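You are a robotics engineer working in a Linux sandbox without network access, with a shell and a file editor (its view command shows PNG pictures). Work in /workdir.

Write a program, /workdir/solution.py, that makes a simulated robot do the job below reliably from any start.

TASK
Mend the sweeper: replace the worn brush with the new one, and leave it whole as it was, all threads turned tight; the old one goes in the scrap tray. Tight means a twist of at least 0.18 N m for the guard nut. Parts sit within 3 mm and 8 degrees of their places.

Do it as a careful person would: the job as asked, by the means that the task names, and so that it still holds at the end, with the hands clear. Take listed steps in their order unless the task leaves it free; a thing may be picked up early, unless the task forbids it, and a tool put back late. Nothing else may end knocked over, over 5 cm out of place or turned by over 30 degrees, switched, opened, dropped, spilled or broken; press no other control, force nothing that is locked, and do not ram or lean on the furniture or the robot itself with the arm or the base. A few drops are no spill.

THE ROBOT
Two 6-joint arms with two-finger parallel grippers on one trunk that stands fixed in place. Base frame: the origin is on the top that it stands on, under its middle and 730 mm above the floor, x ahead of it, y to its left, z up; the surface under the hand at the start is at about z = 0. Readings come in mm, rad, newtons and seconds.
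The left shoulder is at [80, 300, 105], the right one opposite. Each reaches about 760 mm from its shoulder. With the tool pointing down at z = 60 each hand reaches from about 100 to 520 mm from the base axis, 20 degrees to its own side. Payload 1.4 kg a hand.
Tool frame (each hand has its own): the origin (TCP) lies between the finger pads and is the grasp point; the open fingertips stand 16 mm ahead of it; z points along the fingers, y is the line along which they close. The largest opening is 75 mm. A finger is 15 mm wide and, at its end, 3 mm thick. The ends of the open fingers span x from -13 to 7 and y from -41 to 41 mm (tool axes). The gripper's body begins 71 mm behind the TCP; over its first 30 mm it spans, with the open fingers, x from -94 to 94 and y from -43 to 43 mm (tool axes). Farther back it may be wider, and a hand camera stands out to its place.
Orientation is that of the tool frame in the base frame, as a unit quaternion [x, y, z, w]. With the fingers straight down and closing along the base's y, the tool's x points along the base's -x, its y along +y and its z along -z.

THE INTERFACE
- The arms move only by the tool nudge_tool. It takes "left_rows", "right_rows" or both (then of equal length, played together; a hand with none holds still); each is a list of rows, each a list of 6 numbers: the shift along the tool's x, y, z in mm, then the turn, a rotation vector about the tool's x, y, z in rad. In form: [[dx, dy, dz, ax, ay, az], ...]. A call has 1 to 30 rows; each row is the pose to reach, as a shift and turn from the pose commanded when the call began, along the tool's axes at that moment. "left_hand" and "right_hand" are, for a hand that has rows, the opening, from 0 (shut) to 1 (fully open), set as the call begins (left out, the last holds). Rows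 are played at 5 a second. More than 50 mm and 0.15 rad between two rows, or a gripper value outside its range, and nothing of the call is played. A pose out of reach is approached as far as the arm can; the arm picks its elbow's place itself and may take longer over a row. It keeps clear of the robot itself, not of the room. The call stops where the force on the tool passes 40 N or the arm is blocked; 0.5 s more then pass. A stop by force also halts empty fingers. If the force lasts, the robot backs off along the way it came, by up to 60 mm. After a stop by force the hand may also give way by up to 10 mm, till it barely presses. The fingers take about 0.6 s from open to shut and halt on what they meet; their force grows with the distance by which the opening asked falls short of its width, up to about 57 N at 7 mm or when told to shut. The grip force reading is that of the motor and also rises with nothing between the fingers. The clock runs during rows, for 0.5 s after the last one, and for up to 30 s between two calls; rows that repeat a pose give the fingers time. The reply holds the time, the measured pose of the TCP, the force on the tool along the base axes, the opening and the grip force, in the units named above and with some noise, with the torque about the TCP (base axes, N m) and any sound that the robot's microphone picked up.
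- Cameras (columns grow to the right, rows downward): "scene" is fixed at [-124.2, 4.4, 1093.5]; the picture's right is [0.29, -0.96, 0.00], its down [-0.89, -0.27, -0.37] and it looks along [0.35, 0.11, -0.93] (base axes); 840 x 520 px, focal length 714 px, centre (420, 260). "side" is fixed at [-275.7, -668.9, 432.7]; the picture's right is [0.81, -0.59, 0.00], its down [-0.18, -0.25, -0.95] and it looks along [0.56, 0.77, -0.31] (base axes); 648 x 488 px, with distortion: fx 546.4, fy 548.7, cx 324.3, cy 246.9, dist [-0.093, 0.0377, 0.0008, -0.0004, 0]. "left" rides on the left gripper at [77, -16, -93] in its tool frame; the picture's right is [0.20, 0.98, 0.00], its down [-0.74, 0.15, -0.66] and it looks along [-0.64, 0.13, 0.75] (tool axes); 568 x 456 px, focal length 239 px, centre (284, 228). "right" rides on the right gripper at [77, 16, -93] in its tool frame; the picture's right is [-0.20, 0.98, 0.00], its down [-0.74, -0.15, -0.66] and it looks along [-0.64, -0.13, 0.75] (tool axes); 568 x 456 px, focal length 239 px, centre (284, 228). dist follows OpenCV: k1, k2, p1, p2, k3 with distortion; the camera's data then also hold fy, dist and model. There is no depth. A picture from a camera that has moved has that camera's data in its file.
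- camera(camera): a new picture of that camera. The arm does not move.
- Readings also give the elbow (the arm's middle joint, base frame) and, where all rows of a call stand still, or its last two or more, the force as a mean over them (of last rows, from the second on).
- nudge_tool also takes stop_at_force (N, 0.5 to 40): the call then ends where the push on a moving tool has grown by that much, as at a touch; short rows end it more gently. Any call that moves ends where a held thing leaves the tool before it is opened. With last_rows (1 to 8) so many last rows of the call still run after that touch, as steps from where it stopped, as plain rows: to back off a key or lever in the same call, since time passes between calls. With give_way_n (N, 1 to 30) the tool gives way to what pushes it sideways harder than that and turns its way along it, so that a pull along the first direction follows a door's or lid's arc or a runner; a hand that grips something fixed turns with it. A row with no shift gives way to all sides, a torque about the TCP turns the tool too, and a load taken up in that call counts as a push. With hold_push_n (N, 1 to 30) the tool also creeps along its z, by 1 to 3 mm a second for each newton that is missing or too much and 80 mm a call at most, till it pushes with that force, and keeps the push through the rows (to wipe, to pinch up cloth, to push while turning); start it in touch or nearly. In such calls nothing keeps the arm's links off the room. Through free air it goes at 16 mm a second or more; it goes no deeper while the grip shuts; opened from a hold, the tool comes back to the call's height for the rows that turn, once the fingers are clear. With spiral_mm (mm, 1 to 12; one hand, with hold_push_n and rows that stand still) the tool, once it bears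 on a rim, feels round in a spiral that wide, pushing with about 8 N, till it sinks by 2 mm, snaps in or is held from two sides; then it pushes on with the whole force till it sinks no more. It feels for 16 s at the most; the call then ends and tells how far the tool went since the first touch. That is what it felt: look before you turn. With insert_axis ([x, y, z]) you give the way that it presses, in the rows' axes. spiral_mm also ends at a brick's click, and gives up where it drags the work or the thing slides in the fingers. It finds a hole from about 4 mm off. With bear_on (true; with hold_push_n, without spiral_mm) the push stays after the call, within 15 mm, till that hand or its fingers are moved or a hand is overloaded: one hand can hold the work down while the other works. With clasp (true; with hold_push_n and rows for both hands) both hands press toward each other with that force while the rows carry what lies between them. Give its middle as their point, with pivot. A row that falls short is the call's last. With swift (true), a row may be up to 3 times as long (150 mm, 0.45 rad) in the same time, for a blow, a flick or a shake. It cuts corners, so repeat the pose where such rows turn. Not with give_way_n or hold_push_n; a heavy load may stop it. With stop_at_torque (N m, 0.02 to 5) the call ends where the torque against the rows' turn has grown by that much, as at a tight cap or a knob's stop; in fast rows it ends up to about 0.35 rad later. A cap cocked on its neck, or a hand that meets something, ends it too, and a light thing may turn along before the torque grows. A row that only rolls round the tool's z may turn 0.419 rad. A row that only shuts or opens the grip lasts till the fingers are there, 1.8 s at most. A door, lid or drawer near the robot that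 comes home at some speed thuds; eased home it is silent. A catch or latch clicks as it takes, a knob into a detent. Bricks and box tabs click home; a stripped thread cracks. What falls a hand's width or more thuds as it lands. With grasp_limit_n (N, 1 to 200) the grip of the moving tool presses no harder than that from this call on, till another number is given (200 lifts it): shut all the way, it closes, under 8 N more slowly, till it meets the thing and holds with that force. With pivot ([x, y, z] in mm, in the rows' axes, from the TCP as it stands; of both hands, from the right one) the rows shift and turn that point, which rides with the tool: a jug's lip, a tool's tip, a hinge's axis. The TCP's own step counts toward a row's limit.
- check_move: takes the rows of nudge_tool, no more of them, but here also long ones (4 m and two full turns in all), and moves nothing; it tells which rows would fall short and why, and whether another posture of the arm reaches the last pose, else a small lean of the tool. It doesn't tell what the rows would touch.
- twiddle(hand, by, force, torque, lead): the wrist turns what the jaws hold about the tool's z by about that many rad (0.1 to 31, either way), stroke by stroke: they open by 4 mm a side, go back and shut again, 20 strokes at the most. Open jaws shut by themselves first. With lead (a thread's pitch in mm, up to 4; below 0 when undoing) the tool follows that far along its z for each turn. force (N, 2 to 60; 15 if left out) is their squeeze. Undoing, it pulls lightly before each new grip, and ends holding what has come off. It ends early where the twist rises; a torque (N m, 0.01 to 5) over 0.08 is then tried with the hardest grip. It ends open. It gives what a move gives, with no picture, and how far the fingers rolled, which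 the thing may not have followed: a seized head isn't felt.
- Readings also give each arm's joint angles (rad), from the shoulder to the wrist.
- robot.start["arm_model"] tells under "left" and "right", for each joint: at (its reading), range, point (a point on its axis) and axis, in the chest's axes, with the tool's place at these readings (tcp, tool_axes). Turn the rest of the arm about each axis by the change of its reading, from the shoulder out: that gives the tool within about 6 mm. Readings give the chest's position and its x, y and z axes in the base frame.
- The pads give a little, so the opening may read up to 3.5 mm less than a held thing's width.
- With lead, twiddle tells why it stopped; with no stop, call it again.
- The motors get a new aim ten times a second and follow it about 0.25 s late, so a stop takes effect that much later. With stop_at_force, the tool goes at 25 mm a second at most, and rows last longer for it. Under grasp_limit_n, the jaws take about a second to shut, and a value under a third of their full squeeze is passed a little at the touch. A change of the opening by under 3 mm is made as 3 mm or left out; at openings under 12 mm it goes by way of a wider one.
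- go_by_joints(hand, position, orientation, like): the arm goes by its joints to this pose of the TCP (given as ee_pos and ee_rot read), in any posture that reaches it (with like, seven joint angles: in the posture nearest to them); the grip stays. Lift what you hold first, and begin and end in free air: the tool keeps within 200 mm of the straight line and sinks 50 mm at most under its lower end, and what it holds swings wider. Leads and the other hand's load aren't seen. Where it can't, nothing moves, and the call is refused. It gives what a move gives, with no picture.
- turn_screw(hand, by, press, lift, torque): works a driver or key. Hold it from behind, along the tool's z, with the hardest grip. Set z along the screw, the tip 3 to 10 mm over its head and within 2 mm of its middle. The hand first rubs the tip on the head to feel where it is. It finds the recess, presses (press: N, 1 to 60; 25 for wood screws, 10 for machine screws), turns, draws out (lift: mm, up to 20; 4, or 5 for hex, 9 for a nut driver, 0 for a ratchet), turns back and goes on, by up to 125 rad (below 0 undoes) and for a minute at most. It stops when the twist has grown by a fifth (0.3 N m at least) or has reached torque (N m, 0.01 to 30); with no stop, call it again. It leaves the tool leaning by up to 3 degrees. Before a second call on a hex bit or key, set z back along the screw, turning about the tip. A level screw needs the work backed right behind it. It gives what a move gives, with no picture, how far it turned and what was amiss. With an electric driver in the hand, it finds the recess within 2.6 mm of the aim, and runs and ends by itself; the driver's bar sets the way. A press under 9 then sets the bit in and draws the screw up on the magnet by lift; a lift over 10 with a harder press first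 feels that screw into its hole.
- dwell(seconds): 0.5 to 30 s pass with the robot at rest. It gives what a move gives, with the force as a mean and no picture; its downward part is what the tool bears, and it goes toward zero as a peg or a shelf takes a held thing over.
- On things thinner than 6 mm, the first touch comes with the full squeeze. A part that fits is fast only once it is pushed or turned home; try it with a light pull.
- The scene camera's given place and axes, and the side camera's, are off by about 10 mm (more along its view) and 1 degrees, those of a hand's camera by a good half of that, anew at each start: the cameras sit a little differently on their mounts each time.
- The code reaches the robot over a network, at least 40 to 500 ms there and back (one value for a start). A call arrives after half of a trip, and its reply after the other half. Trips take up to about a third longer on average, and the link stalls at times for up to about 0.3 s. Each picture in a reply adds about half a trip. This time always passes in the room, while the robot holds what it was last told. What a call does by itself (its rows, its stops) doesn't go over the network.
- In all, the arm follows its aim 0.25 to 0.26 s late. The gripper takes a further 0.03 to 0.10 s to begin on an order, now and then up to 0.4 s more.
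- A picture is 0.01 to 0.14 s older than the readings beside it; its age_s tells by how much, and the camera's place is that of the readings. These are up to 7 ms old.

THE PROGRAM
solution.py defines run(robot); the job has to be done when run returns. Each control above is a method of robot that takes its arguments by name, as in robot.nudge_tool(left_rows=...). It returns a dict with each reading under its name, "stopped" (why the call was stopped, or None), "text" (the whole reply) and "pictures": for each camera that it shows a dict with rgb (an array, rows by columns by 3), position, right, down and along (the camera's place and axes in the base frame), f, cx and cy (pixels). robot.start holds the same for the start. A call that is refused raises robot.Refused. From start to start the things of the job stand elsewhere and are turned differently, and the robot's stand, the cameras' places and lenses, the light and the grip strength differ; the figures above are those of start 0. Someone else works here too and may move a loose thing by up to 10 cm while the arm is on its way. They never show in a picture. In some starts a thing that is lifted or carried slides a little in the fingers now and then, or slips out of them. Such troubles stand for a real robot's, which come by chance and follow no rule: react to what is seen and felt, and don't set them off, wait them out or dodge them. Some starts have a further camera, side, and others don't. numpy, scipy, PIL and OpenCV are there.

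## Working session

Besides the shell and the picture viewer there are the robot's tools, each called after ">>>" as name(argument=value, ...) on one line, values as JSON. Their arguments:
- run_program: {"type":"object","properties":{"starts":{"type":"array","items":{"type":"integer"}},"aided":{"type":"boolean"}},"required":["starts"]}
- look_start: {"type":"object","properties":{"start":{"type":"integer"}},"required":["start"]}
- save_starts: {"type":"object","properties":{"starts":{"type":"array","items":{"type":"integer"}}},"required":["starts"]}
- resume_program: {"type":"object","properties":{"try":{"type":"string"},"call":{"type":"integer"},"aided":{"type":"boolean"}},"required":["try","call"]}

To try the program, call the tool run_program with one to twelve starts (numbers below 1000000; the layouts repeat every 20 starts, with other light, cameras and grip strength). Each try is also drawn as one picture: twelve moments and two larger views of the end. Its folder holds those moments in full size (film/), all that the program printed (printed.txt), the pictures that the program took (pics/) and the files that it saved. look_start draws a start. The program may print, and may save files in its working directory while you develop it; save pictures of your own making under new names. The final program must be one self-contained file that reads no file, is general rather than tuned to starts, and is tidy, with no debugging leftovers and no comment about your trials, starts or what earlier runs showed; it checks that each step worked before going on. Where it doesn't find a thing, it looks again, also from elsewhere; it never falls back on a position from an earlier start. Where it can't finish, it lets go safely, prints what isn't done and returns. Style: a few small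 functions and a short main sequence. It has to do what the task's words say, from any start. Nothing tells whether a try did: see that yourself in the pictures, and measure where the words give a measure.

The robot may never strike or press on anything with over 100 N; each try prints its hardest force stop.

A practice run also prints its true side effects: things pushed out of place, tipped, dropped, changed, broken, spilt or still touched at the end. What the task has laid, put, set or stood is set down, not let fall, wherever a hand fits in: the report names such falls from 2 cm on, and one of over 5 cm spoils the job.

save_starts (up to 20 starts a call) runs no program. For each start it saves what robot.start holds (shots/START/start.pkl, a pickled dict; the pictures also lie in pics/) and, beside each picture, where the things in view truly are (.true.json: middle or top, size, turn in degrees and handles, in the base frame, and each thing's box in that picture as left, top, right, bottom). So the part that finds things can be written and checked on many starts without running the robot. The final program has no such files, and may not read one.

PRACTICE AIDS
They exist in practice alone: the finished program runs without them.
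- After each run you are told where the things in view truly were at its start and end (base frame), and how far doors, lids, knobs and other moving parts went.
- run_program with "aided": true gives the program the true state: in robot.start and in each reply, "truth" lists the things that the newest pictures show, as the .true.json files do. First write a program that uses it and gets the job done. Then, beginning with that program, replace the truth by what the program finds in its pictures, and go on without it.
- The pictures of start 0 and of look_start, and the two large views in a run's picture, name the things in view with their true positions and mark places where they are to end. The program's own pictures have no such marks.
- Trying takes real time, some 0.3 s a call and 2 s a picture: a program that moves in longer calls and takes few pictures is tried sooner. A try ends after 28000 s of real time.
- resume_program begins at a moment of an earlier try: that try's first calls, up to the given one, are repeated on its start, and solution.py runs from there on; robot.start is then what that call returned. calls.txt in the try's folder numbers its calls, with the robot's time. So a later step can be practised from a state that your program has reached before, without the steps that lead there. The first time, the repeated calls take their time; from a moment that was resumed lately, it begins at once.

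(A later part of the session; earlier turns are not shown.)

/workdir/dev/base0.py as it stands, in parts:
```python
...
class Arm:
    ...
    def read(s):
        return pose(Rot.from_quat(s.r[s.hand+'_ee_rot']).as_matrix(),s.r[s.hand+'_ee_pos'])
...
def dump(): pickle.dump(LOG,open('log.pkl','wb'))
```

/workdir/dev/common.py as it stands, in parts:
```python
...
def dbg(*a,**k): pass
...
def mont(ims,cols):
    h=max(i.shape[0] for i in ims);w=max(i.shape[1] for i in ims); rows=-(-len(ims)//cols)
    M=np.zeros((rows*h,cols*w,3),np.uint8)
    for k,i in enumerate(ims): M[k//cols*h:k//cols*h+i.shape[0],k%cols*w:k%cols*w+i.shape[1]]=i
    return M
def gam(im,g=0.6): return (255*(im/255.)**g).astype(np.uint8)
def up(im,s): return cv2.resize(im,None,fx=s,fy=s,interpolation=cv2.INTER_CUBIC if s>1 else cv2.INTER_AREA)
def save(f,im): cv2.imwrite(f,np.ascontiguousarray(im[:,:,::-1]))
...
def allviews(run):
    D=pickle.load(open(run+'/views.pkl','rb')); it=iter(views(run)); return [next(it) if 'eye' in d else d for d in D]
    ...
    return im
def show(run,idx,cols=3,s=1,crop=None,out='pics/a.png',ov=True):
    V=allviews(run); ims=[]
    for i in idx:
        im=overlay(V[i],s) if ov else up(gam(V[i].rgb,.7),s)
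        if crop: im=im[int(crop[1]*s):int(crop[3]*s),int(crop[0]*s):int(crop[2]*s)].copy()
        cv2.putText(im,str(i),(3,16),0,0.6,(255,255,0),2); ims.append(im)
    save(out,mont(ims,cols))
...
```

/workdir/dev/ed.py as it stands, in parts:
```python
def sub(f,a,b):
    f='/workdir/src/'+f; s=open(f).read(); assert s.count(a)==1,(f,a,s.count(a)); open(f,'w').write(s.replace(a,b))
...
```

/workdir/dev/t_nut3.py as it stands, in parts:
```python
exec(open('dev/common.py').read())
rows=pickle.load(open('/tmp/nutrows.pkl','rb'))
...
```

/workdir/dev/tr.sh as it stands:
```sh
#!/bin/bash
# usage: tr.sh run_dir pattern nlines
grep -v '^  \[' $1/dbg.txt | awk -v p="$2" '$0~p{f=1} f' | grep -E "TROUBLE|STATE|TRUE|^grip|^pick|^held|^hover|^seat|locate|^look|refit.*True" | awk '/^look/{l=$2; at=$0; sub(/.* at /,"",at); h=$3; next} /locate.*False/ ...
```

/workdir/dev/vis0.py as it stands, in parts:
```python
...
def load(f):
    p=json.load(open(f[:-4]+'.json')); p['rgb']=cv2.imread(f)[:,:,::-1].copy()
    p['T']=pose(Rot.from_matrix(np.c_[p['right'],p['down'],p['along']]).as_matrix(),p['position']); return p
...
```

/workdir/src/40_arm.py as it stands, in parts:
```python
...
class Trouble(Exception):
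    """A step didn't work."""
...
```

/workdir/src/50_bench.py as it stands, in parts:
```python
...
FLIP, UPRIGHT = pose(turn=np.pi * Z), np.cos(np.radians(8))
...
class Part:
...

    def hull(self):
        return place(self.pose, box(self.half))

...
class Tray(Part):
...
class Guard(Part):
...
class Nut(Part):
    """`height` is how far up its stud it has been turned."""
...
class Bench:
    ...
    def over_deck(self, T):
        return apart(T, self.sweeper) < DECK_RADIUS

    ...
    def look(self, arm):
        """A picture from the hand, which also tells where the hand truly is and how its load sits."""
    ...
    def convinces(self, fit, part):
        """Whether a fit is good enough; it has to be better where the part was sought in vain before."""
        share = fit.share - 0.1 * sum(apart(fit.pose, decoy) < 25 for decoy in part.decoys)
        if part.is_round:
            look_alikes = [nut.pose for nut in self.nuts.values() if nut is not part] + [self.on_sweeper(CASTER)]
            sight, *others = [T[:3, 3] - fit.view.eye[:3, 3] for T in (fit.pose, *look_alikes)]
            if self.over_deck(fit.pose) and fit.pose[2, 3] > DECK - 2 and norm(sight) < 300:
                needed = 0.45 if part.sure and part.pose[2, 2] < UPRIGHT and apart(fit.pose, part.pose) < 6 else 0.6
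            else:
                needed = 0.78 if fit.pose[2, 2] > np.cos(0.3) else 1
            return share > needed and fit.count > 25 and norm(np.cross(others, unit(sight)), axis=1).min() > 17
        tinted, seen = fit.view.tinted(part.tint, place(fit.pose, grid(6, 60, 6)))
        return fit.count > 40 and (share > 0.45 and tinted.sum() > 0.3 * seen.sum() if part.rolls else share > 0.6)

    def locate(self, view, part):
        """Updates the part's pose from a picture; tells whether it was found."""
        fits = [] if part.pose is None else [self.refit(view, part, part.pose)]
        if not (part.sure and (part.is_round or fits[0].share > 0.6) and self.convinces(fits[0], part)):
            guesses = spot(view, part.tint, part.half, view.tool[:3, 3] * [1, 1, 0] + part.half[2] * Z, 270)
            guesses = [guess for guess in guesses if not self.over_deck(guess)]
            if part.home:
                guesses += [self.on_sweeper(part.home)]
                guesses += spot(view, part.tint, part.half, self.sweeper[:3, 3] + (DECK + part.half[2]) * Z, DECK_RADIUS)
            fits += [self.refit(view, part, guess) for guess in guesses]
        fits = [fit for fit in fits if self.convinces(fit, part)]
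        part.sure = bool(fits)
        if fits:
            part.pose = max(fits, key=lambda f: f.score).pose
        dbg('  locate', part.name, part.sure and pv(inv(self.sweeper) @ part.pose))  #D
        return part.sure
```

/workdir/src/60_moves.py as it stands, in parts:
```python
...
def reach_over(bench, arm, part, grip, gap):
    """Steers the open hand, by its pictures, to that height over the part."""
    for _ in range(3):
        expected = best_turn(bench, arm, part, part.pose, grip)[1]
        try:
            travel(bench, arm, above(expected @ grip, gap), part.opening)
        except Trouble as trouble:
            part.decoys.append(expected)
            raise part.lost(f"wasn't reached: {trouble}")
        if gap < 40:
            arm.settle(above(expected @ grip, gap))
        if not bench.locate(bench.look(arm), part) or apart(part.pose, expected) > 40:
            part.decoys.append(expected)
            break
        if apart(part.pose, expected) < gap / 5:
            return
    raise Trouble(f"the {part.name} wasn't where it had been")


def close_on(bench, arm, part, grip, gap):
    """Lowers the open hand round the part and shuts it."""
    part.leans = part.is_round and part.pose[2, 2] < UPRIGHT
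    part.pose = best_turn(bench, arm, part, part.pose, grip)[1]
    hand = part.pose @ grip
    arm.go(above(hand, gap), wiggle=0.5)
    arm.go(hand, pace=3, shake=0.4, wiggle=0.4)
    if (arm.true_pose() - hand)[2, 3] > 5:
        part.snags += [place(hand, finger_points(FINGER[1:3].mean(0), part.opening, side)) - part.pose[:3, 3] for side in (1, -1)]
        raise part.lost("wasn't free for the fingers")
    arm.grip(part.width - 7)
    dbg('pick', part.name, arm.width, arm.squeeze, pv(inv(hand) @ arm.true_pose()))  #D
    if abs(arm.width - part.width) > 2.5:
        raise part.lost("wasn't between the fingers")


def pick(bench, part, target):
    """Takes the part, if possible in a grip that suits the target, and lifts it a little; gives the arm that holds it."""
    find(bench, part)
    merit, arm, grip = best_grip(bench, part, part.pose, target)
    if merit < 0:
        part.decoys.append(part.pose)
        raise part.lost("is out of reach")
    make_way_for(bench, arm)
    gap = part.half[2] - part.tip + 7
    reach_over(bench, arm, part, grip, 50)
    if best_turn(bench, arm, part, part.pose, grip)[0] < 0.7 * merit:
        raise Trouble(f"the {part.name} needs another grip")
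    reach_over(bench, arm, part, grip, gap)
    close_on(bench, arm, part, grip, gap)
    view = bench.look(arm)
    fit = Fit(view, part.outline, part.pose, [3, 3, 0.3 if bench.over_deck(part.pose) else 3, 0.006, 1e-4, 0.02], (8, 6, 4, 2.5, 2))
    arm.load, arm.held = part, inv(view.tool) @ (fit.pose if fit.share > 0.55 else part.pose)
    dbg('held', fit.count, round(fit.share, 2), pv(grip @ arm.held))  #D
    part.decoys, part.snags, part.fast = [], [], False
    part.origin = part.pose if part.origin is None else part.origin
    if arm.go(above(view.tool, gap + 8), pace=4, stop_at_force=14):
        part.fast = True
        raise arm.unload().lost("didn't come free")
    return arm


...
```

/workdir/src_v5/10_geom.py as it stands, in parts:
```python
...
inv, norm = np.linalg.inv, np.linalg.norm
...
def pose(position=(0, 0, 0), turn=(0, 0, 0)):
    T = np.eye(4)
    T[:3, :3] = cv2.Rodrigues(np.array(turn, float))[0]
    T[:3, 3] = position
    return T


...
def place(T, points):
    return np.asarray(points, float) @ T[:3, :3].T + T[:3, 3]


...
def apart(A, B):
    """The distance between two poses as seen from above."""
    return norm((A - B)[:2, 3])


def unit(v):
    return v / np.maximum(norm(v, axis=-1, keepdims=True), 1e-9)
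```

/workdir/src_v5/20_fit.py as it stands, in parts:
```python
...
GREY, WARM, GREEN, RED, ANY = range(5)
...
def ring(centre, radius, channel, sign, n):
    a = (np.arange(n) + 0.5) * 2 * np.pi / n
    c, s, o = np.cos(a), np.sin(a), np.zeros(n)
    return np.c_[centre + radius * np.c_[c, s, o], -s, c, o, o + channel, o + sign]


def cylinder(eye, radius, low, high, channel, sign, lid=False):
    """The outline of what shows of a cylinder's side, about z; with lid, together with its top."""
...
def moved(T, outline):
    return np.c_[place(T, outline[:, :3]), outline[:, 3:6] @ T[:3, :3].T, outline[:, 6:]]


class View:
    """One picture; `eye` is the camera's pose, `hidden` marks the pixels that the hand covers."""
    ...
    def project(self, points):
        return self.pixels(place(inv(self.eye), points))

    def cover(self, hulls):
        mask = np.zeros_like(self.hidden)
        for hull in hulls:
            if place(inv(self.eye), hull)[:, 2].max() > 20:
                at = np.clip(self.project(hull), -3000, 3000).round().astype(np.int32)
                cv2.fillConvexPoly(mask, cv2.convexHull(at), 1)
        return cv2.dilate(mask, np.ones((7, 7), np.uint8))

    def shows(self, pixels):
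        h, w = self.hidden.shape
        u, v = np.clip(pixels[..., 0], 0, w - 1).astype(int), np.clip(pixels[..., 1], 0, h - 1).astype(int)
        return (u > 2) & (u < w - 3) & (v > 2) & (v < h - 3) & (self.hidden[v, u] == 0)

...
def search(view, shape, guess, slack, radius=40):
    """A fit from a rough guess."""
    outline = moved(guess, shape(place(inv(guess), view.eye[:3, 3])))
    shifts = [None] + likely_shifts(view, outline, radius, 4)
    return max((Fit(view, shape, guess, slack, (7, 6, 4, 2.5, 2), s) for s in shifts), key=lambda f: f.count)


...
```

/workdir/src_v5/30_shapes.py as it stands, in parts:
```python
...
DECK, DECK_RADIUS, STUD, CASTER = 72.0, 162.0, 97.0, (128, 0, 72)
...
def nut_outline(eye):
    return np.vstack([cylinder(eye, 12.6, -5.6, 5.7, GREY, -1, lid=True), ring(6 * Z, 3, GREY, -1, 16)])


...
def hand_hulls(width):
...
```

```bash
cd /workdir && awk '/^look 92 /{f=1} /^look 94 /{f=0} f' runs/016_start67/dbg.txt | grep -v refit | cut -c1-300; grep -h "can't reach" runs/01[2-6]_start*/dbg.txt | cut -c1-100
```

```text
look 92 r 204 0.9 surprise [ 0.3 -0.7  0.1] [ 0.  -0.1 -0.1] at [-130.1   50.8   90. ]
held 46 0.98 [-0.   0.3  0.8] [ 0.6  0.1 -0.1]
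  [446] {'stop_at_force': 14, 'right_rows': '6x[-8.44, 0.22, -22.23, -0.0, 0.01, -0.0]'} t=1040.5 p=[267.2, -8.3, 113.6] F=[-1.1, -0.9, -0.1] M=[0.03, -0.02, 0.0] w=24.4 g=48.8 right joints allow a turn about the tool's z of: [2.269, -1.92]
  TRUE [('guard nut', [273.0, -5.0, 98.0], -109.0, 1)]
  [447] {'right_rows': '1x[-0.35, -0.76, -5.88, -0.0, 0.01, 0.0]'} t=1041.7 p=[266.5, -9.0, 122.6] F=[-0.5, 0.2, -0.7] M=[0.0, 0.05, 0.01] w=24.4 g=49.3 right joints allow a turn about the tool's z of: [2.269, -1.92]
  TRUE [('guard nut', [272.0, -6.0, 107.0], -109.0, 1)]
  [448] {'right_rows': '13x[-119.94, -61.2, 41.36, -0.17, -0.02, -0.49]'} t=1045.0 p=[384.7, 71.0, 124.3] F=[-0.6, -1.1, -0.4] M=[-0.01, -0.04, -0.02] w=24.4 g=49.5 right joints allow a turn about the tool's z of: [0.175, -1.222]
  TRUE [('guard nut', [387.0, 76.0, 108.0], -79.0, 0)]
  [449] {'right_rows': '3x[2.41, -0.36, 6.46, 0.0, 0.0, -0.0]'} t=1046.6 p=[386.8, 71.7, 119.9] F=[2.7, 1.1, 3.2] M=[-0.02, 0.04, 0.0] w=24.4 g=49.8 right joints allow a turn about the tool's z of: [0.349, -1.222]
  TRUE [('guard nut', [391.0, 76.0, 103.0], -79.0, 0)]
  [450] {'right_rows': '11x[1.05, -0.14, 2.77, 0.0, 0.0, -0.0]'} t=1049.5 p=[390.3, 71.5, 117.6] F=[-1.4, -2.0, -0.3] M=[0.03, -0.02, 0.01] w=24.4 g=49.0 right joints allow a turn about the tool's z of: [2.793, -1.222]
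  TRUE [('guard nut', [396.0, 75.0, 101.0], -79.0, 1)]
  settle [-5.8 -2.1 -4. ] [ 0.  -0.7  1. ]
  [451] {'right_hand': 0.59, 'right_rows': '4x[0.0, 0.0, 0.0, -0.0, -0.0, -0.0]'} t=1051.3 p=[390.9, 71.6, 118.3] F=[1.4, 0.5, 3.2] M=[-0.01, 0.04, 0.03] w=44.4 g=0.1 right joints allow a turn about the tool's z of: [2.793, -1.222]
  TRUE [('guard nut', [405.0, 73.0, 85.0], -101.0, 90)]
TROUBLE 451 the right arm can't reach [391.  67. 140.]
grip left nut [(np.float64(1.0), 'l', '[-0.  -5.5 12.9] [-119.3  119.3   15.7]')]
  [452] {'right_rows': '3x[-6.71, -5.8, -11.15, 0.03, -0.01, -0.01]'} t=1053.6 p=[395.9, 75.3, 129.3] F=[-1.3, -0.6, -0.4] M=[0.03, -0.03, -0.02] w=44.4 g=0.0 right joints allow a turn about the tool's z of: [0.0, -1.222]
  [453] {'right_rows': '22x[340.31, 200.1, -190.71, 0.41, 0.14, 1.6]'} t=1058.7 p=[192.0, -309.9, 178.1] F=[1.2, 0.5, 0.2] M=[-0.01, 0.02, -0.01] w=44.4 g=0.1 right joints allow a turn about the tool's z of: [1.047, -1.047]
  [454] {'left_hand': 0.59, 'left_rows': '16x[-151.18, -274.62, 29.29, 0.18, -0.11, 0.7]'} t=1062.8 p=[386.3, 75.8, 172.5] F=[-1.4, -0.1, -0.7] M=[-0.02, 0.01, -0.02] w=43.7 g=0.0 left joints allow a turn about the tool's z of: [1.92, -2.269]
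  [455] {'camera': 'left'}
look 93 l 317 0.87 surprise [-1.1  0.1  2.2] [-0.2 -0.3  0.1] at [-11.3 142.8 167.8]
  locate left nut False
TROUBLE 455 the left nut wasn't where it had been
  [456] {'left_hand': 1.0, 'left_rows': '5x[88.85, -4.29, -28.56, -0.03, 0.02, -0.11]'} t=1072.9 p=[315.4, 131.9, 171.4] F=[1.1, -1.9, 1.2] M=[0.02, -0.03, 0.0] w=74.7 g=0.1 left joints allow a turn about the tool's z of: [2.094, -2.094]
  [457] {'camera': 'left'}
TROUBLE 167 the right arm can't reach [305. 214. 109.]
TROUBLE 168 the right arm can't reach [305. 214. 109.]
TROUBLE 171 the right arm can't reach [306. 213. 168.]
TROUBLE 252 the right arm can't reach [ 396. -383.   97.]
TROUBLE 326 the right arm can't reach [ 416. -331.   95.]
TROUBLE 510 the left arm can't reach [400. 143. 155.]
TROUBLE 225 the left arm can't reach [219. 410. 140.]
TROUBLE 441 the right arm can't reach [431.  44. 114.]
TROUBLE 513 the right arm can't reach [340. 122. 140.]
TROUBLE 451 the right arm can't reach [391.  67. 140.]
```

```bash
cd /workdir && python3 - <<'E'
exec(open('dev/common.py').read())
ims=[]
for s,i,P,R in ((92,86,(-44.1,-46.8,88.4),(1.5,-3,-40.8)),(92,87,(-35.6,-46.6,82.1),(8.7,-28.2,-39)),(92,90,(-35.1,-45.8,81.5),(8.4,-29,-35)),(92,91,(-28.5,-41.1,75.1),(-7.6,-26,1.7)),
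    (86,108,(15.7,106.1,82.6),(-18.1,25.4,-2.4)),(86,109,(11.6,105.6,83.9),(-1.7,0,0)),(86,114,(10.8,103.3,90.6),(-12.6,20.5,-3)),(86,116,(9.9,103,92.1),(-13.9,22.5,0)),
    (99,13,(-53,-116,85),(0,0,0)),(99,14,(-53,-116,85),(0,0,0)),(99,17,(-53,-116,85),(0,0,0)),(99,68,(-46.2,-111.1,77.9),(-12.9,-26.6,-1))):
    V=allviews(f'runs/016_start{s}')
    v=V[i]; S=v.d['S']; T=S@pose(P,np.radians(R))
    p=v.project(place(S,P)); u,w=p.astype(int)
    im=up(gam(v.rgb,.7),4)
    o=moved(T,nut_outline(place(inv(T),v.eye[:3,3])))
    if s!=99:
      for q in v.project(o[::2,:3]): cv2.circle(im,tuple((q*4).astype(int)),1,(0,255,0),-1)
    im=cv2.copyMakeBorder(im,180,180,180,180,0)[w*4:w*4+360,u*4:u*4+360].copy()
    cv2.putText(im,f'{s} {i} d={norm(T[:3,3]-v.eye[:3,3]):.0f}',(3,16),0,0.6,(255,255,0),2); ims.append(im)
save('pics/a.png',mont(ims,4))
E
```

```text
(no output)
```

View /workdir/pics/a.png

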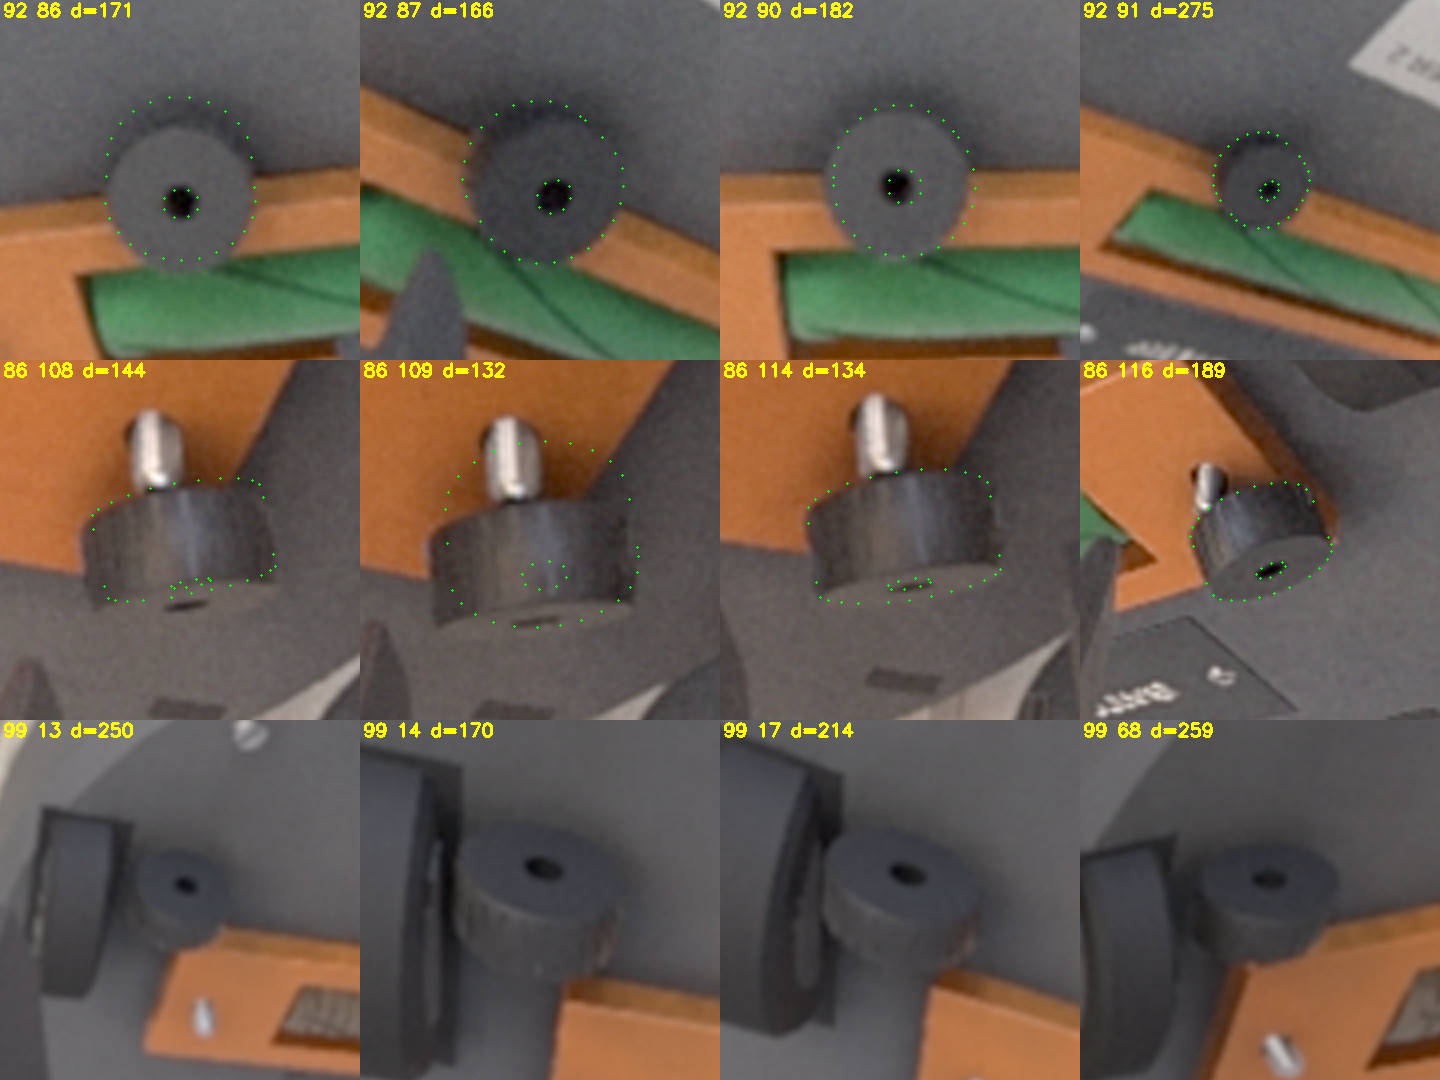

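```bash
cd /workdir && ls dev; nproc; cat dev/t_nut.py | head -60; ls runs | cut -c1-3 | uniq -c; grep -c . runs/016_start86/dbg.txt; grep TRUE runs/016_start86/dbg.txt | head -3 | cut -c1-600
```

```text
_blob.py
ba.py
base0.py
common.py
deckfit.py
drops.py
ed.py
exp1.py
exp2.py
exp3.py
exp4.py
exp5.py
exp_common.py
final.sh
finger.pkl
fingerfit.py
hook.py
kin.py
lean.py
mk.sh
mkres.py
mont.py
t1.py
t10.py
t11.py
t12.py
t13.py
t14.py
t15.py
t2.py
t3.py
t4.py
t5.py
t6.py
t7.py
t8.py
t9.py
t_nut.py
t_nut2.py
t_nut3.py
t_nut4.py
t_nut5.py
t_nut6.py
t_sw.py
tr.sh
undef.py
vis0.py
2
import re,glob,numpy as np,sys
np.set_printoptions(suppress=True,linewidth=200,precision=0)
num=lambda s:np.array([float(x) for x in s.replace(',',' ').split()])
rows=[]
for f in sorted(glob.glob(sys.argv[1]+'/dbg.txt')):
    L=open(f).read().split('\n'); nuts=[]; S=None; lk=None
    for l in L:
        if l.startswith('  TRUE'):
            for n,c,y,t in eval(l[7:]):
                if n=='guard nut': nuts.append((np.array(c),t))
                if n=='sweeper' or 'sweeper' in n and S is None: S=np.array(c); Sy=y
        if l.startswith('look'): lk=l
        m=re.search(r"refit (\w+) nut True (\d+) (\S+) .* at \[(.*?)\] \[(.*?)\]",l)
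        if m and S is not None:
            p=num(m[4]); r=num(m[5])
            from scipy.spatial.transform import Rotation as R
            tilt=np.degrees(np.arccos(min(1,R.from_rotvec(np.radians(r)).as_matrix()[2,2])))
            q=np.r_[p[:2]+S[:2],p[2]]
            d=[np.linalg.norm(q-c) for c,t in nuts]; i=int(np.argmin(d))
            rows.append((d[i]>12,f[5:-8],lk.split()[1],int(m[2]),float(m[3]),round(tilt),p,round(d[i],1),nuts[i][1],num(lk.split('at [')[1][:-1])))
print('FALSE')
for r in rows:
    if r[0]: print(*r[1:])
print('TRUE but weak or tilted')
for r in rows:
    if not r[0] and (r[4]<0.8 or r[5]>8): print(*r[1:])
print(len(rows))
      1 002
      6 003
      1 004
      3 005
      4 006
      4 007
      1 008
      1 009
     12 010
     12 011
     12 012
     12 013
     12 014
     12 015
     12 016
3363
  TRUE [('brush', [358.0, -401.0, 25.0], -120.0, 9), ('brush guard', [400.0, -110.0, 77.0], -90.0, 0), ('guard nut', [400.0, -13.0, 87.0], -90.0, 0), ('guard nut', [400.0, -207.0, 87.0], -90.0, 0), ('worn brush', [400.0, -110.0, 67.0], -90.0, 0), ('scrap tray', [310.0, 210.0, 15.0], -90.0, 0), ('brush holder', [358.0, -401.0, 13.0], -30.0, 0), ('service leaflet', [592.0, 256.0, 133.0], -89.0, 0), ('upturned sweeper', [400.0, -110.0, 49.0], -90.0, 0)]
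  TRUE [('guard nut', [400.0, -13.0, 90.0], -161.0, 0)]
  TRUE [('guard nut', [400.0, -13.0, 93.0], 131.0, 0)]
```

```bash
cd /workdir && ls runs/016_start86/pics | head -8; ls runs/016_start86/pics | wc -l; du -sh runs; df -h /workdir | tail -1
```

```text
000_left.json
000_left.png
000_right.json
000_right.png
000_scene.json
000_scene.png
000_side.json
000_side.png
464
11G	runs
/dev/vda        252G   13G   69G  16% /
```

```bash
cd /workdir && cat > dev/nutset.py <<'E'
exec(open('dev/common.py').read())
rows=[]
for run in sorted(glob.glob('runs/01[3-6]_start*')):
    V=None; cur=None; held=True; S0=None; name=None; ep=0; n=0
    for l in open(run+'/dbg.txt'):
        if l.startswith('  TRUE'):
            for nm,c,y,t in ast.literal_eval(l[7:]):
                if nm=='guard nut': cur=(np.array(c),t); ep+=1; n=0
                if nm=='upturned sweeper': S0=np.array(c)*[1,1,0]; Sy=y
        if l.startswith(('held','pick','STATE','strokes')): held=True
        m=re.match(r'TROUBLE \d+ the (\w+ nut) (slipped|was dropped)',l)
        if m: held=False; name=m[1]
        m=re.match(r'look (\d+) ',l)
        if m and not held and cur is not None and Sy==-90:
            V=V or allviews(run); v=V[int(m[1])]; P=cur[0]-S0+[-0.5,0,0]; W=place(v.d['S'],P)
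            d=norm(W-v.eye[:3,3])
            if d<320 and v.shows(v.project(W)) and place(inv(v.eye),W)[2]>30 and n<7:
                n+=1
                rows.append(dict(run=run,i=int(m[1]),P=P,tilt=cur[1],d=d,name=name,ep=(run,ep),view=v.d))
pickle.dump(rows,open('/tmp/nutset.pkl','wb'))
import collections
print(len(rows),collections.Counter(int(r['tilt']//10*10) for r in rows))
E={}
for r in rows: E.setdefault(r['ep'],[]).append(r)
for e,rs in E.items():
    if rs[0]['tilt']>6: print(e[0][5:],rs[0]['P'],rs[0]['tilt'],[(r['i'],int(r['d'])) for r in rs])
print(len(E))
E
python3 dev/nutset.py
```

```text
468 Counter({0: 300, 20: 125, 30: 36, 90: 7})
013_start66 [-38.5 -79.   83. ] 28 [(84, 225), (85, 151), (86, 137)]
014_start80 [ -4.5 -88.   92. ] 29 [(75, 247), (76, 164), (77, 143)]
014_start80 [-6.5 86.  92. ] 27 [(106, 257), (107, 175), (108, 150)]
014_start81 [-38.5  46.   84. ] 30 [(106, 230), (107, 150), (108, 131)]
014_start81 [-40.5  45.   83. ] 27 [(111, 303), (112, 215), (113, 158), (114, 133), (115, 137)]
014_start82 [ -9.5 -87.   92. ] 24 [(65, 254), (66, 177), (67, 153)]
014_start82 [ 3.5 84.  92. ] 23 [(89, 247), (90, 171), (91, 144)]
014_start83 [ 10.5 -94.   92. ] 26 [(66, 248), (67, 169), (68, 141)]
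014_start83 [-1.5 85.  92. ] 27 [(89, 240), (90, 164), (91, 140)]
014_start84 [-12.5 -99.   92. ] 28 [(66, 245), (67, 167), (68, 140)]
014_start84 [-12.5  96.   92. ] 30 [(93, 235), (94, 161), (95, 134)]
014_start86 [  8.5 103.   92. ] 26 [(109, 259), (112, 151), (113, 151), (114, 129)]
014_start92 [-36.5  87.   84. ] 33 [(6, 261), (7, 193)]
014_start93 [-36.5  56.   84. ] 34 [(111, 250), (112, 268), (113, 170), (114, 150)]
014_start99 [ 37.5 -71.   83. ] 27 [(84, 260), (85, 177), (86, 171), (87, 147)]
015_start70 [  5.5 119.   83. ] 27 [(98, 286), (99, 164), (100, 130)]
015_start70 [  6.5 121.   83. ] 23 [(111, 296)]
015_start76 [ 2.5 85.  92. ] 24 [(101, 252), (102, 178), (103, 149)]
015_start80 [ -4.5 -86.   92. ] 27 [(73, 250), (74, 170), (75, 143)]
015_start80 [-4.5 88.  92. ] 27 [(99, 256), (100, 179), (101, 155)]
015_start81 [-36.5  45.   84. ] 32 [(88, 231), (89, 148), (90, 130), (91, 128)]
015_start81 [-36.5  46.   84. ] 32 [(96, 249), (97, 150), (98, 132), (99, 128)]
015_start83 [ 12.5 -94.   92. ] 23 [(64, 245), (67, 266), (68, 169), (69, 141), (70, 247), (73, 269), (75, 167)]
015_start86 [  9.5 101.   92. ] 28 [(105, 260), (106, 160), (107, 136), (108, 121), (109, 261), (110, 149), (111, 154)]
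015_start92 [-36.5 -49.   84. ] 31 [(83, 260), (84, 180), (85, 161), (86, 154)]
015_start99 [-39.5 -86.   83. ] 24 [(13, 267), (14, 177), (15, 149)]
015_start99 [ 37.5 -70.   83. ] 27 [(88, 258), (91, 280), (92, 168), (93, 165), (94, 254), (96, 194), (97, 175)]
016_start64 [-35.5 -48.   84. ] 34 [(66, 258), (67, 169), (68, 178), (69, 161), (70, 152)]
016_start64 [-39.5 -79.   83. ] 24 [(76, 241), (77, 182), (78, 157)]
016_start67 [ 10.5 -94.   92. ] 27 [(69, 253), (70, 170), (71, 170), (72, 147)]
016_start68 [ 11.5 -94.   92. ] 25 [(66, 246), (67, 162), (68, 164), (69, 144)]
016_start68 [-10.5  99.   92. ] 28 [(90, 235), (91, 161), (92, 139)]
016_start70 [  1.5 119.   83. ] 27 [(97, 282), (98, 163), (99, 133)]
016_start70 [  6.5 120.   83. ] 26 [(101, 255), (102, 156), (103, 130)]
016_start70 [  9.5 124.   82. ] 21 [(105, 241), (106, 165), (107, 133)]
016_start71 [-10.5 102.   92. ] 26 [(95, 254), (96, 177), (97, 153)]
016_start74 [-10.5  94.   92. ] 28 [(103, 261), (104, 155), (105, 139)]
016_start74 [-13.5  96.   92. ] 23 [(107, 262), (108, 181), (109, 157)]
016_start83 [ 12.5 -95.   92. ] 25 [(65, 249), (66, 155), (67, 161), (68, 141), (69, 138), (70, 146)]
016_start83 [ 0.5 86.  92. ] 26 [(92, 238), (93, 164), (94, 139)]
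016_start86 [  9.5 103.   92. ] 27 [(106, 260), (107, 153), (108, 132), (109, 124), (110, 130), (111, 262), (112, 174)]
016_start92 [-39.5  86.   83. ] 25 [(6, 261), (7, 177), (8, 147)]
016_start92 [-36.5 -47.   84. ] 30 [(85, 260), (86, 178), (87, 163), (88, 154), (89, 159), (90, 178), (91, 262)]
016_start99 [ -53.5 -116.    85. ] 90 [(13, 249), (14, 169), (16, 245), (17, 214), (24, 237), (34, 236), (43, 251)]
145
```

```bash
cd /workdir && cat > dev/nuteval.py <<'E'
import os; os.environ['OMP_NUM_THREADS']='1'; os.environ['OPENBLAS_NUM_THREADS']='1'
exec(open('dev/common.py').read())
cv2.setNumThreads(1)
import time,types
for f in sys.argv[2:]: exec(open(f).read())
rows=pickle.load(open('/tmp/nutset.pkl','rb'))
def mkview(d):
    e=d['eye']; v=View(dict(rgb=d['rgb'],f=d['f'],cx=d['centre'][0],cy=d['centre'][1],position=e[:3,3],right=e[:3,0],down=e[:3,1],along=e[:3,2]))
    v.tool=d['tool']; v.hidden=v.cover([place(v.tool,h) for h in hand_hulls(d['width'])]); return v
def mkbench(d):
    b=object.__new__(Bench); L=types.SimpleNamespace(name='left',side=1,load=None); R=types.SimpleNamespace(name='right',side=-1,load=None)
    b.arms=(L,R); b.sweeper=d['S']; b.tray=Tray('scrap tray'); b.guard=Guard('guard'); b.guard.pose=d['parts']['guard']; b.guard.sure=True
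    b.nuts={0:Nut(L),1:Nut(R)}
    for n in b.nuts.values(): n.pose=d['parts'][n.name]; n.sure=True
    return b
E={}
for r in rows: E.setdefault(r['ep'],[]).append(r)
mode=sys.argv[1]
eps=[rs for rs in E.values() if (6<rs[0]['tilt']<60 if mode[0]=='t' else rs[0]['tilt']<=6)]
if mode[0]=='u': eps=eps[::2]
def one(rs):
    rng=np.random.default_rng(rs[0]['i']); b=mkbench(rs[0]['view']); nut=[n for n in b.nuts.values() if n.name==rs[0]['name']][0]
    nut.sure=False; nut.pose=b.sweeper@pose([*(rs[0]['P'][:2]+rng.normal(0,8,2)),105]); out=[]
    for r in rs[:5]:
        v=mkview(r['view']); ok=b.locate(v,nut)
        P=place(inv(b.sweeper),nut.pose[:3,3])
        out.append((r['run'][5:],r['i'],r['d'],norm(P-r['P']) if ok else -1,np.degrees(np.arccos(nut.pose[2,2]))))
    return out
import multiprocessing as mp
t=time.time()
with mp.Pool(2) as p: res=p.map(one,eps,1)
allr=[x for o in res for x in o]
for lo,hi in ((0,145),(145,200),(200,400)):
    e=np.array([x[3] for x in allr if lo<x[2]<=hi])
    print(f'd {lo}-{hi}: n={len(e)} <2.5:{((e>=0)&(e<2.5)).sum()} <5:{((e>=2.5)&(e<5)).sum()} <10:{((e>=5)&(e<10)).sum()} <20:{((e>=10)&(e<20)).sum()} far:{(e>=20).sum()} none:{(e<0).sum()}')
for o in res:
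    if any((x[3]>4 or x[3]<0) and x[2]<200 or x[3]>20 for x in o): print(o[0][0],' '.join(f'{x[1]}@{x[2]:.0f}:{x[3]:.1f}/{x[4]:.0f}' for x in o))
print(round(time.time()-t),'s')
E
python3 dev/nuteval.py t; python3 dev/nuteval.py u
```

```text
d 0-145: n=32 <2.5:22 <5:4 <10:3 <20:1 far:0 none:2
d 145-200: n=68 <2.5:43 <5:14 <10:8 <20:0 far:0 none:3
d 200-400: n=50 <2.5:13 <5:8 <10:12 <20:8 far:1 none:8
014_start81 106@231:45.3/32 107@151:-1.0/32 108@131:2.4/30
014_start81 111@303:9.7/24 112@216:8.9/32 113@158:4.6/30 114@134:1.7/28 115@137:1.7/28
014_start84 66@245:11.4/26 67@167:5.8/31 68@141:2.0/29
014_start92 6@262:9.7/27 7@193:-1.0/27
014_start93 111@250:-1.0/0 112@268:0.7/27 113@171:4.1/6 114@151:4.9/27
014_start99 84@261:19.7/23 85@177:1.5/26 86@172:2.3/25 87@148:6.1/23
015_start81 88@231:1.5/29 89@149:5.8/1 90@131:0.7/30 91@129:0.7/30
015_start81 96@249:0.8/28 97@151:7.2/21 98@133:0.7/31 99@128:0.8/31
015_start86 105@260:2.9/30 106@160:1.5/26 107@137:6.6/0 108@122:-1.0/0 109@261:6.4/32
015_start92 83@260:11.0/28 84@180:-1.0/28 85@161:0.9/26 86@155:0.9/26
016_start64 66@258:9.3/28 67@169:3.8/24 68@179:7.3/26 69@162:1.6/31 70@153:1.1/31
016_start83 65@249:15.7/26 66@156:0.5/23 67@162:0.6/23 68@142:7.0/27 69@139:1.5/34
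016_start83 92@238:5.5/27 93@165:4.8/27 94@139:1.8/26
016_start86 106@260:11.1/30 107@154:2.0/26 108@132:11.7/31 109@124:8.8/2 110@130:-1.0/2
016_start92 6@262:7.9/26 7@177:6.7/26 8@148:3.0/27
016_start92 85@260:1.6/28 86@179:9.0/4 87@164:2.6/26 88@155:7.0/5 89@159:2.4/28
225 s
d 0-145: n=26 <2.5:26 <5:0 <10:0 <20:0 far:0 none:0
d 145-200: n=80 <2.5:72 <5:5 <10:3 <20:0 far:0 none:0
d 200-400: n=45 <2.5:30 <5:8 <10:4 <20:2 far:0 none:1
015_start66 69@248:6.3/3 70@178:4.9/3 71@149:5.2/3
015_start97 72@262:15.4/4 73@191:3.9/3 74@163:4.4/3
016_start64 100@257:6.7/4 101@178:5.0/4 102@149:5.0/4
158 s
```

```bash
cd /workdir && mkdir -p dev/v && cat > dev/v/a.py <<'E'
def nut_outline(eye):
    o=cylinder(eye, 12.6, -5.6, 5.7, GREY, -1, lid=True)
    sides=o[o[:,5]>0.5]
    extra=np.vstack([sides+np.r_[0,0,dz,0,0,0,0,0] for dz in (-1.4,1.4)])
    return np.vstack([o, extra, ring(6 * Z, 3, GREY, -1, 16)])
Nut.outline=staticmethod(nut_outline)
E
cat > dev/v/b.py <<'E'
def nut_outline(eye):
    o=cylinder(eye, 12.6, -5.6, 5.7, GREY, -1, lid=True)
    sides=o[o[:,5]>0.5]
    extra=np.vstack([sides+np.r_[0,0,dz,0,0,0,0,0] for dz in (-1.4,1.4)])
    rim=ring(5.8*Z,12.5,ANY,1,32); rim=rim[rim[:,:2]@unit(eye[:2])>4]
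    return np.vstack([o, extra, rim, ring(6 * Z, 3, GREY, -1, 16)])
Nut.outline=staticmethod(nut_outline)
E
python3 dev/nuteval.py t dev/v/a.py;  python3 dev/nuteval.py t dev/v/b.py
```

```text
d 0-145: n=32 <2.5:27 <5:4 <10:0 <20:1 far:0 none:0
d 145-200: n=68 <2.5:36 <5:15 <10:14 <20:1 far:0 none:2
d 200-400: n=50 <2.5:13 <5:14 <10:10 <20:9 far:1 none:3
014_start83 89@241:3.3/28 90@165:4.5/28 91@141:3.3/27
014_start92 6@262:11.4/28 7@193:-1.0/28
014_start93 111@250:-1.0/0 112@268:0.8/27 113@171:6.4/19 114@151:6.9/19
014_start99 84@261:16.2/33 85@177:1.6/26 86@172:5.3/24 87@148:2.4/24
015_start81 88@231:1.0/28 89@149:6.2/21 90@131:2.4/28 91@129:1.1/31
015_start81 96@249:0.4/28 97@151:6.5/21 98@133:0.9/31 99@128:1.2/31
015_start92 83@260:10.0/27 84@180:-1.0/27 85@161:2.6/27 86@155:1.7/26
015_start99 13@268:0.7/7 14@177:9.4/4 15@150:5.8/22
015_start99 88@258:-1.0/0 91@280:6.2/33 92@168:4.3/25 93@166:4.7/24 94@254:12.7/35
016_start64 66@258:9.2/28 67@169:4.1/24 68@179:6.8/27 69@162:1.7/32 70@153:3.3/28
016_start64 76@241:2.2/6 77@182:5.5/7 78@157:0.7/24
016_start70 97@283:-1.0/0 98@164:4.9/29 99@133:15.1/26
016_start70 105@242:11.5/24 106@165:7.4/9 107@134:2.3/26
016_start74 107@263:11.1/26 108@182:5.3/32 109@158:2.2/12
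016_start83 92@238:4.4/27 93@165:4.1/27 94@139:2.8/26
016_start92 6@262:1.2/24 7@177:6.4/24 8@148:3.9/28
016_start92 85@260:45.5/31 86@179:9.1/4 87@164:3.7/28 88@155:6.9/5 89@159:16.8/32
212 s
d 0-145: n=32 <2.5:23 <5:9 <10:0 <20:0 far:0 none:0
d 145-200: n=68 <2.5:35 <5:17 <10:11 <20:2 far:0 none:3
d 200-400: n=50 <2.5:11 <5:21 <10:8 <20:3 far:3 none:4
014_start81 106@231:45.4/32 107@151:-1.0/32 108@131:3.1/31
014_start83 89@241:3.3/28 90@165:4.3/28 91@141:4.6/28
014_start92 6@262:16.9/31 7@193:-1.0/31
014_start93 111@250:-1.0/0 112@268:0.7/29 113@171:5.7/18 114@151:6.4/18
014_start99 84@261:-1.0/0 85@177:5.1/28 86@172:4.2/25 87@148:3.5/25
015_start70 98@287:17.2/36 99@164:10.6/11 100@130:2.9/28
015_start80 99@257:3.8/27 100@180:5.1/34 101@156:2.5/26
015_start81 88@231:1.3/30 89@149:5.0/21 90@131:1.5/29 91@129:1.5/29
015_start81 96@249:0.6/29 97@151:6.6/20 98@133:0.9/32 99@128:1.0/32
015_start92 83@260:7.7/27 84@180:-1.0/27 85@161:0.9/26 86@155:0.9/26
015_start99 88@258:-1.0/0 91@280:4.9/34 92@168:1.3/26 93@166:4.0/25 94@254:8.5/34
016_start64 66@258:43.7/31 67@169:5.3/23 68@179:11.9/20 69@162:4.4/31 70@153:4.0/31
016_start64 76@241:2.2/8 77@182:4.9/7 78@157:0.7/25
016_start68 90@236:1.7/27 91@161:4.4/30 92@139:0.7/26
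016_start70 97@283:7.6/35 98@164:4.7/29 99@133:3.5/31
016_start70 105@242:10.6/22 106@165:7.4/10 107@134:3.0/25
016_start74 107@263:4.5/27 108@182:6.7/33 109@158:2.0/18
016_start92 6@262:3.1/26 7@177:6.0/24 8@148:4.1/25
016_start92 85@260:47.5/32 86@179:9.7/6 87@164:1.7/29 88@155:1.7/29 89@159:3.0/30
236 s
```

```bash
cd /workdir && python3 - <<'E'
import pickle,numpy as np,collections
rows=pickle.load(open('/tmp/nutset.pkl','rb'))
E={}
for r in rows: E.setdefault(r['ep'],[]).append(r)
print(collections.Counter((int(rs[0]['P'][2]),rs[0]['tilt']) for rs in E.values() if rs[0]['tilt']<=6))
for rs in E.values():
    if (rs[0]['run'][5:],rs[0]['i']) in (('015_start66',69),('015_start97',72),('016_start64',100)): print(rs[0]['run'],rs[0]['P'],rs[0]['tilt'])
E
dev/tr.sh runs/016_start64 "TROUBLE.*left nut slipped out .forced at .268" 12
```

```text
Counter({(78, 0): 74, (93, 0): 10, (87, 0): 6, (87, 2): 4, (88, 5): 3, (87, 3): 1, (88, 3): 1, (88, 2): 1, (87, 1): 1})
runs/015_start66 [ 19.5 -57.   87. ] 3
runs/015_start97 [ 19.5 -59.   88. ] 3
runs/016_start64 [-128.5   61.    78. ] 0
: TROUBLE 477 the left nut slipped out (forced at [268.  47. 119.])
100l:   refit left nut True 70 1.0 [  0.1  -2.8 -24.5] [-2.9  1.1 -0. ] at [-131.1   64.6   81.1] [  -0.1    3.9 -135.5]
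100l:   refit left nut True 70 1.0 [-4.3  3.4 -0.1] [0. 0. 0.] at [-128.6   61.6   77.9] [ 0.  -0.  -1.9]
100l:   refit left nut True 70 1.0 [  6.7 -13.3  -0.1] [0. 0. 0.] at [-128.7   61.7   77.9] [ 0.  -0.  -1.9]
100l:   locate left nut [-131.1   64.6   81.1] [  -0.1    3.9 -135.5]
100l: grip left nut [(np.float64(1.06), 'l', '[-0.  -5.5 12.9] [-119.3  119.3   15.7]')]
101l:   refit left nut True 62 0.89 [ 0.6  1.3 -0.3] [ 0. -0.  0.] at [-130.6   63.3   80.7] [  -0.1    3.9 -135.5]
101l:   locate left nut [-130.6   63.3   80.7] [  -0.1    3.9 -135.5]
102l:   refit left nut True 60 0.86 [-0.2  2.1  0.1] [-0.  0. -0.] at [-129.    62.    78.1] [  -0.     0.  -135.5]
102l:   locate left nut [-129.    62.    78.1] [  -0.     0.  -135.5]
102l: pick left nut 24.2 57.5 [ 1.1 -0.  -1.3] [-0.2 -0.2  0.2]
103l: held 42 0.91 [ 0.   1.8 -0.6] [-0.1 -0.1  0. ]
```

```bash
cd /workdir && python3 - <<'E'
exec(open('dev/ed.py').read())
sub('50_bench.py','''            if self.over_deck(fit.pose) and fit.pose[2, 3] > DECK - 2 and norm(sight) < 300:
                needed = 0.45 if part.sure and part.pose[2, 2] < UPRIGHT and apart(fit.pose, part.pose) < 6 else 0.6
            else:
                needed = 0.78 if fit.pose[2, 2] > np.cos(0.3) else 1
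''','''            close = self.over_deck(fit.pose) and fit.pose[2, 3] > DECK - 2 and norm(sight) < 300
            needed = 0.6 if close else 0.78 if fit.pose[2, 2] > np.cos(0.3) else 1
''')
sub('50_bench.py','(part.is_round or fits[0].share > 0.6)','fits[0].share > 0.6')
sub('50_bench.py','''    def hull(self):''','''    def askew(self):
        return self.is_round and self.pose[2, 2] < UPRIGHT

    def hull(self):''')
sub('60_moves.py','''        if not bench.locate(bench.look(arm), part) or apart(part.pose, expected) > 40:
            part.decoys.append(expected)
            break
        if apart(part.pose, expected) < gap / 5:
            return
    raise Trouble(f"the {part.name} wasn't where it had been")
''','''        view = bench.look(arm)
        if gap < 40 and part.askew():
            return
        if not bench.locate(view, part) or apart(part.pose, expected) > 40:
            part.decoys.append(expected)
            raise Trouble(f"the {part.name} wasn't where it had been")
        if apart(part.pose, expected) < gap / 5:
            return
''')
sub('60_moves.py','''    """Steers the open hand, by its pictures, to that height over the part."""''','''    """Steers the open hand, by its pictures, to that height over the part.  A nut that leans shows badly from very near."""''')
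sub('60_moves.py','part.leans = part.is_round and part.pose[2, 2] < UPRIGHT','part.leans = part.askew()')
E
grep -h "^  swing" runs/016_start*/dbg.txt | python3 -c "
import sys,re,numpy as np
a=np.array([[float(x) for x in re.search(r'\[(.*)\]',l)[1].split()] for l in sys.stdin]); print(len(a),a.mean(0),a.std(0),np.percentile(a,[0,1,99,100],axis=0))"
grep -h "^  turn" runs/016_start*/dbg.txt | python3 -c "
import sys,re,numpy as np
a=np.array([[float(x) for x in re.search(r'\[(.*)\]',l)[1].split()] for l in sys.stdin]); print(len(a),a.mean(0),a.std(0),np.percentile(a,[0,1,99,100],axis=0))"
grep -h "^pull" runs/016_start*/dbg.txt | awk '{print ($3>2.5?"off":"on"), $3}' | sort | uniq -c | awk '{printf "%s %s:%s  ", $2,$3,$1}'; echo; grep -h "^TIGHT" runs/016_start*/dbg.txt | sed 's/\[.*\( [0-9.]* *[0-9.]* *[0-9.]* *[0-9.]*\)\]/\1/' ; grep -c caught runs/016_start*/dbg.txt; dev/mk.sh
```

```text
587 [-0.02044293 -0.01720613  0.2560477 ] [0.74247467 0.68953756 1.10906596] [[-2.7   -3.    -2.8  ]
 [-1.8   -1.814 -2.114]
 [ 1.8    1.456  3.614]
 [ 2.7    3.4    5.1  ]]
579 [-0.16493955  1.07426598 -0.05716753] [1.10673731 1.12614291 1.07311127] [[-2.5   -1.6   -3.4  ]
 [-2.3   -1.222 -2.3  ]
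 [ 2.     3.6    3.122]
 [ 2.5    5.1    4.7  ]]
off 3.6:1  off 3.9:1  off 4.1:1  off 4.2:1  off 4.6:1  off 4.7:3  off 4.8:1  off 5.0:1  off 5.1:1  off 5.2:3  off 5.3:2  off 5.4:1  off 5.5:2  off 5.6:1  off 5.7:1  off 6.5:1  off 6.6:1  off 7.2:1  on 0.1:1  on 0.2:19  on 0.3:39  on 0.4:27  on 0.5:10  on 0.9:1  
TIGHT 0.21  0.39
TIGHT 0.21  0.46
TIGHT 0.21  0.46
TIGHT 0.21  
TIGHT 0.21  0.38
TIGHT 0.21  0.39
TIGHT 0.21  0.37
TIGHT 0.21  0.49
TIGHT 0.1  0.43
TIGHT 0.21  0.38
TIGHT 0.21  0.49
TIGHT 0.21  0.44
TIGHT 0.04  0.41
TIGHT 0.02  0.37
TIGHT 0.21  0.46
TIGHT 0.21  
runs/016_start62/dbg.txt:0
runs/016_start64/dbg.txt:0
runs/016_start67/dbg.txt:0
runs/016_start68/dbg.txt:0
runs/016_start70/dbg.txt:0
runs/016_start71/dbg.txt:0
runs/016_start74/dbg.txt:0
runs/016_start83/dbg.txt:0
runs/016_start86/dbg.txt:0
runs/016_start92/dbg.txt:0
runs/016_start95/dbg.txt:0
runs/016_start99/dbg.txt:0
```

```bash
cd /workdir && python3 - <<'E'
import re,glob,numpy as np
B={}
for f in sorted(glob.glob('runs/016_start*/dbg.txt')):
    k=0; seq=[]
    for l in open(f):
        if l.startswith('  descent'):
            if seq and max(abs(x) for x in seq)>3: print(f[5:16],seq)
            k=0; seq=[float(re.search(r'\[(.*)\]',l)[1].split()[2])]
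        if l.startswith('  swing'):
            z=float(re.search(r'\[(.*)\]',l)[1].split()[2]); B.setdefault(min(k,6),[]).append(z); k+=1; seq.append(z)
for k,v in B.items(): print(k,len(v),np.mean(v).round(1),np.std(v).round(1),min(v),max(v))
E
grep -h "^TIGHT" runs/016_start*/dbg.txt | sed -n '4p;16p'
```

```text
016_start62 [1.3, 5.1, 1.7, 0.3, -1.7, 1.7, -1.6, 0.8, -1.5, -0.3, -0.6, -0.7, 0.3, -0.2, 1.2, -0.8]
016_start64 [-0.9, 3.1, 0.6, 0.6, 1.2, 0.4, -0.1, 0.7, 0.4, -1.6, 1.7, -0.4, -0.1, -0.3, 0.4]
016_start64 [-4.0, 2.5, -0.2, 1.4, -0.1, -0.2, 0.8, -1.9, 0.2, 0.1, -0.6, -0.2, 0.6, -0.6, 1.3, -1.3]
016_start67 [-1.2, 4.0, 3.2, -0.8, 0.1, 0.2, -0.1, -1.7, 0.1, 0.8, 1.0, -2.4, 0.8, 0.1, -0.6]
016_start70 [-1.2, 4.3, 1.2, 2.2, 0.7, -1.5, 0.1, -1.0, -0.1, 0.3, 0.5, 0.4, -1.1, 0.4, -0.0]
016_start74 [0.5, 3.3, 0.2, 3.1, 0.1, 0.4, -0.8, -0.4, 1.3, -0.4, -0.4, 0.2, -1.2, -1.3, 1.6]
016_start83 [-3.6, 2.6, 3.0, 2.1, -0.5, 1.6, -0.2, 1.1, -0.9, -1.9, 0.3, -0.8, -0.1, 1.1, 1.5, -0.6, 0.0, 1.7, -0.1]
016_start86 [-1.9, 3.9, 1.8, 0.6, -0.6, 0.1, 0.3, -0.3, 1.6, -0.1, -0.1, -0.1, -0.6, -0.4, 0.8, 1.4, 0.2, -0.6]
016_start95 [-0.1, 3.6, -0.2, 1.4, 0.8, -1.1, 0.2, 0.1, -0.5, -0.2, 1.0, 0.0, -1.3, -0.9, 0.4]
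016_start99 [-1.3, 3.6, 2.8, -0.0, 0.5, -0.8, 2.0, -1.3, -0.3, 0.5, -0.2, -0.4, 1.4, -0.2, -2.0]
0 40 2.3 1.2 -0.2 5.1
1 40 0.9 1.1 -1.5 3.2
2 40 0.5 0.9 -1.2 3.1
3 40 0.1 0.8 -1.7 1.8
4 40 -0.0 0.9 -2.3 1.7
5 40 0.1 0.8 -1.6 2.0
6 347 -0.0 0.9 -2.8 2.1
TIGHT 0.21 [ 0.03  0.04  0.06  0.01  0.05 -0.01  0.02 -0.01  0.03 -0.01  0.01  0.06  0.12  0.24  0.35  0.4 ]
TIGHT 0.21 [ 0.04  0.02  0.    0.03 -0.03 -0.01  0.02  0.06  0.03  0.04  0.04  0.05  0.1   0.14  0.23  0.3   0.4 ]
```

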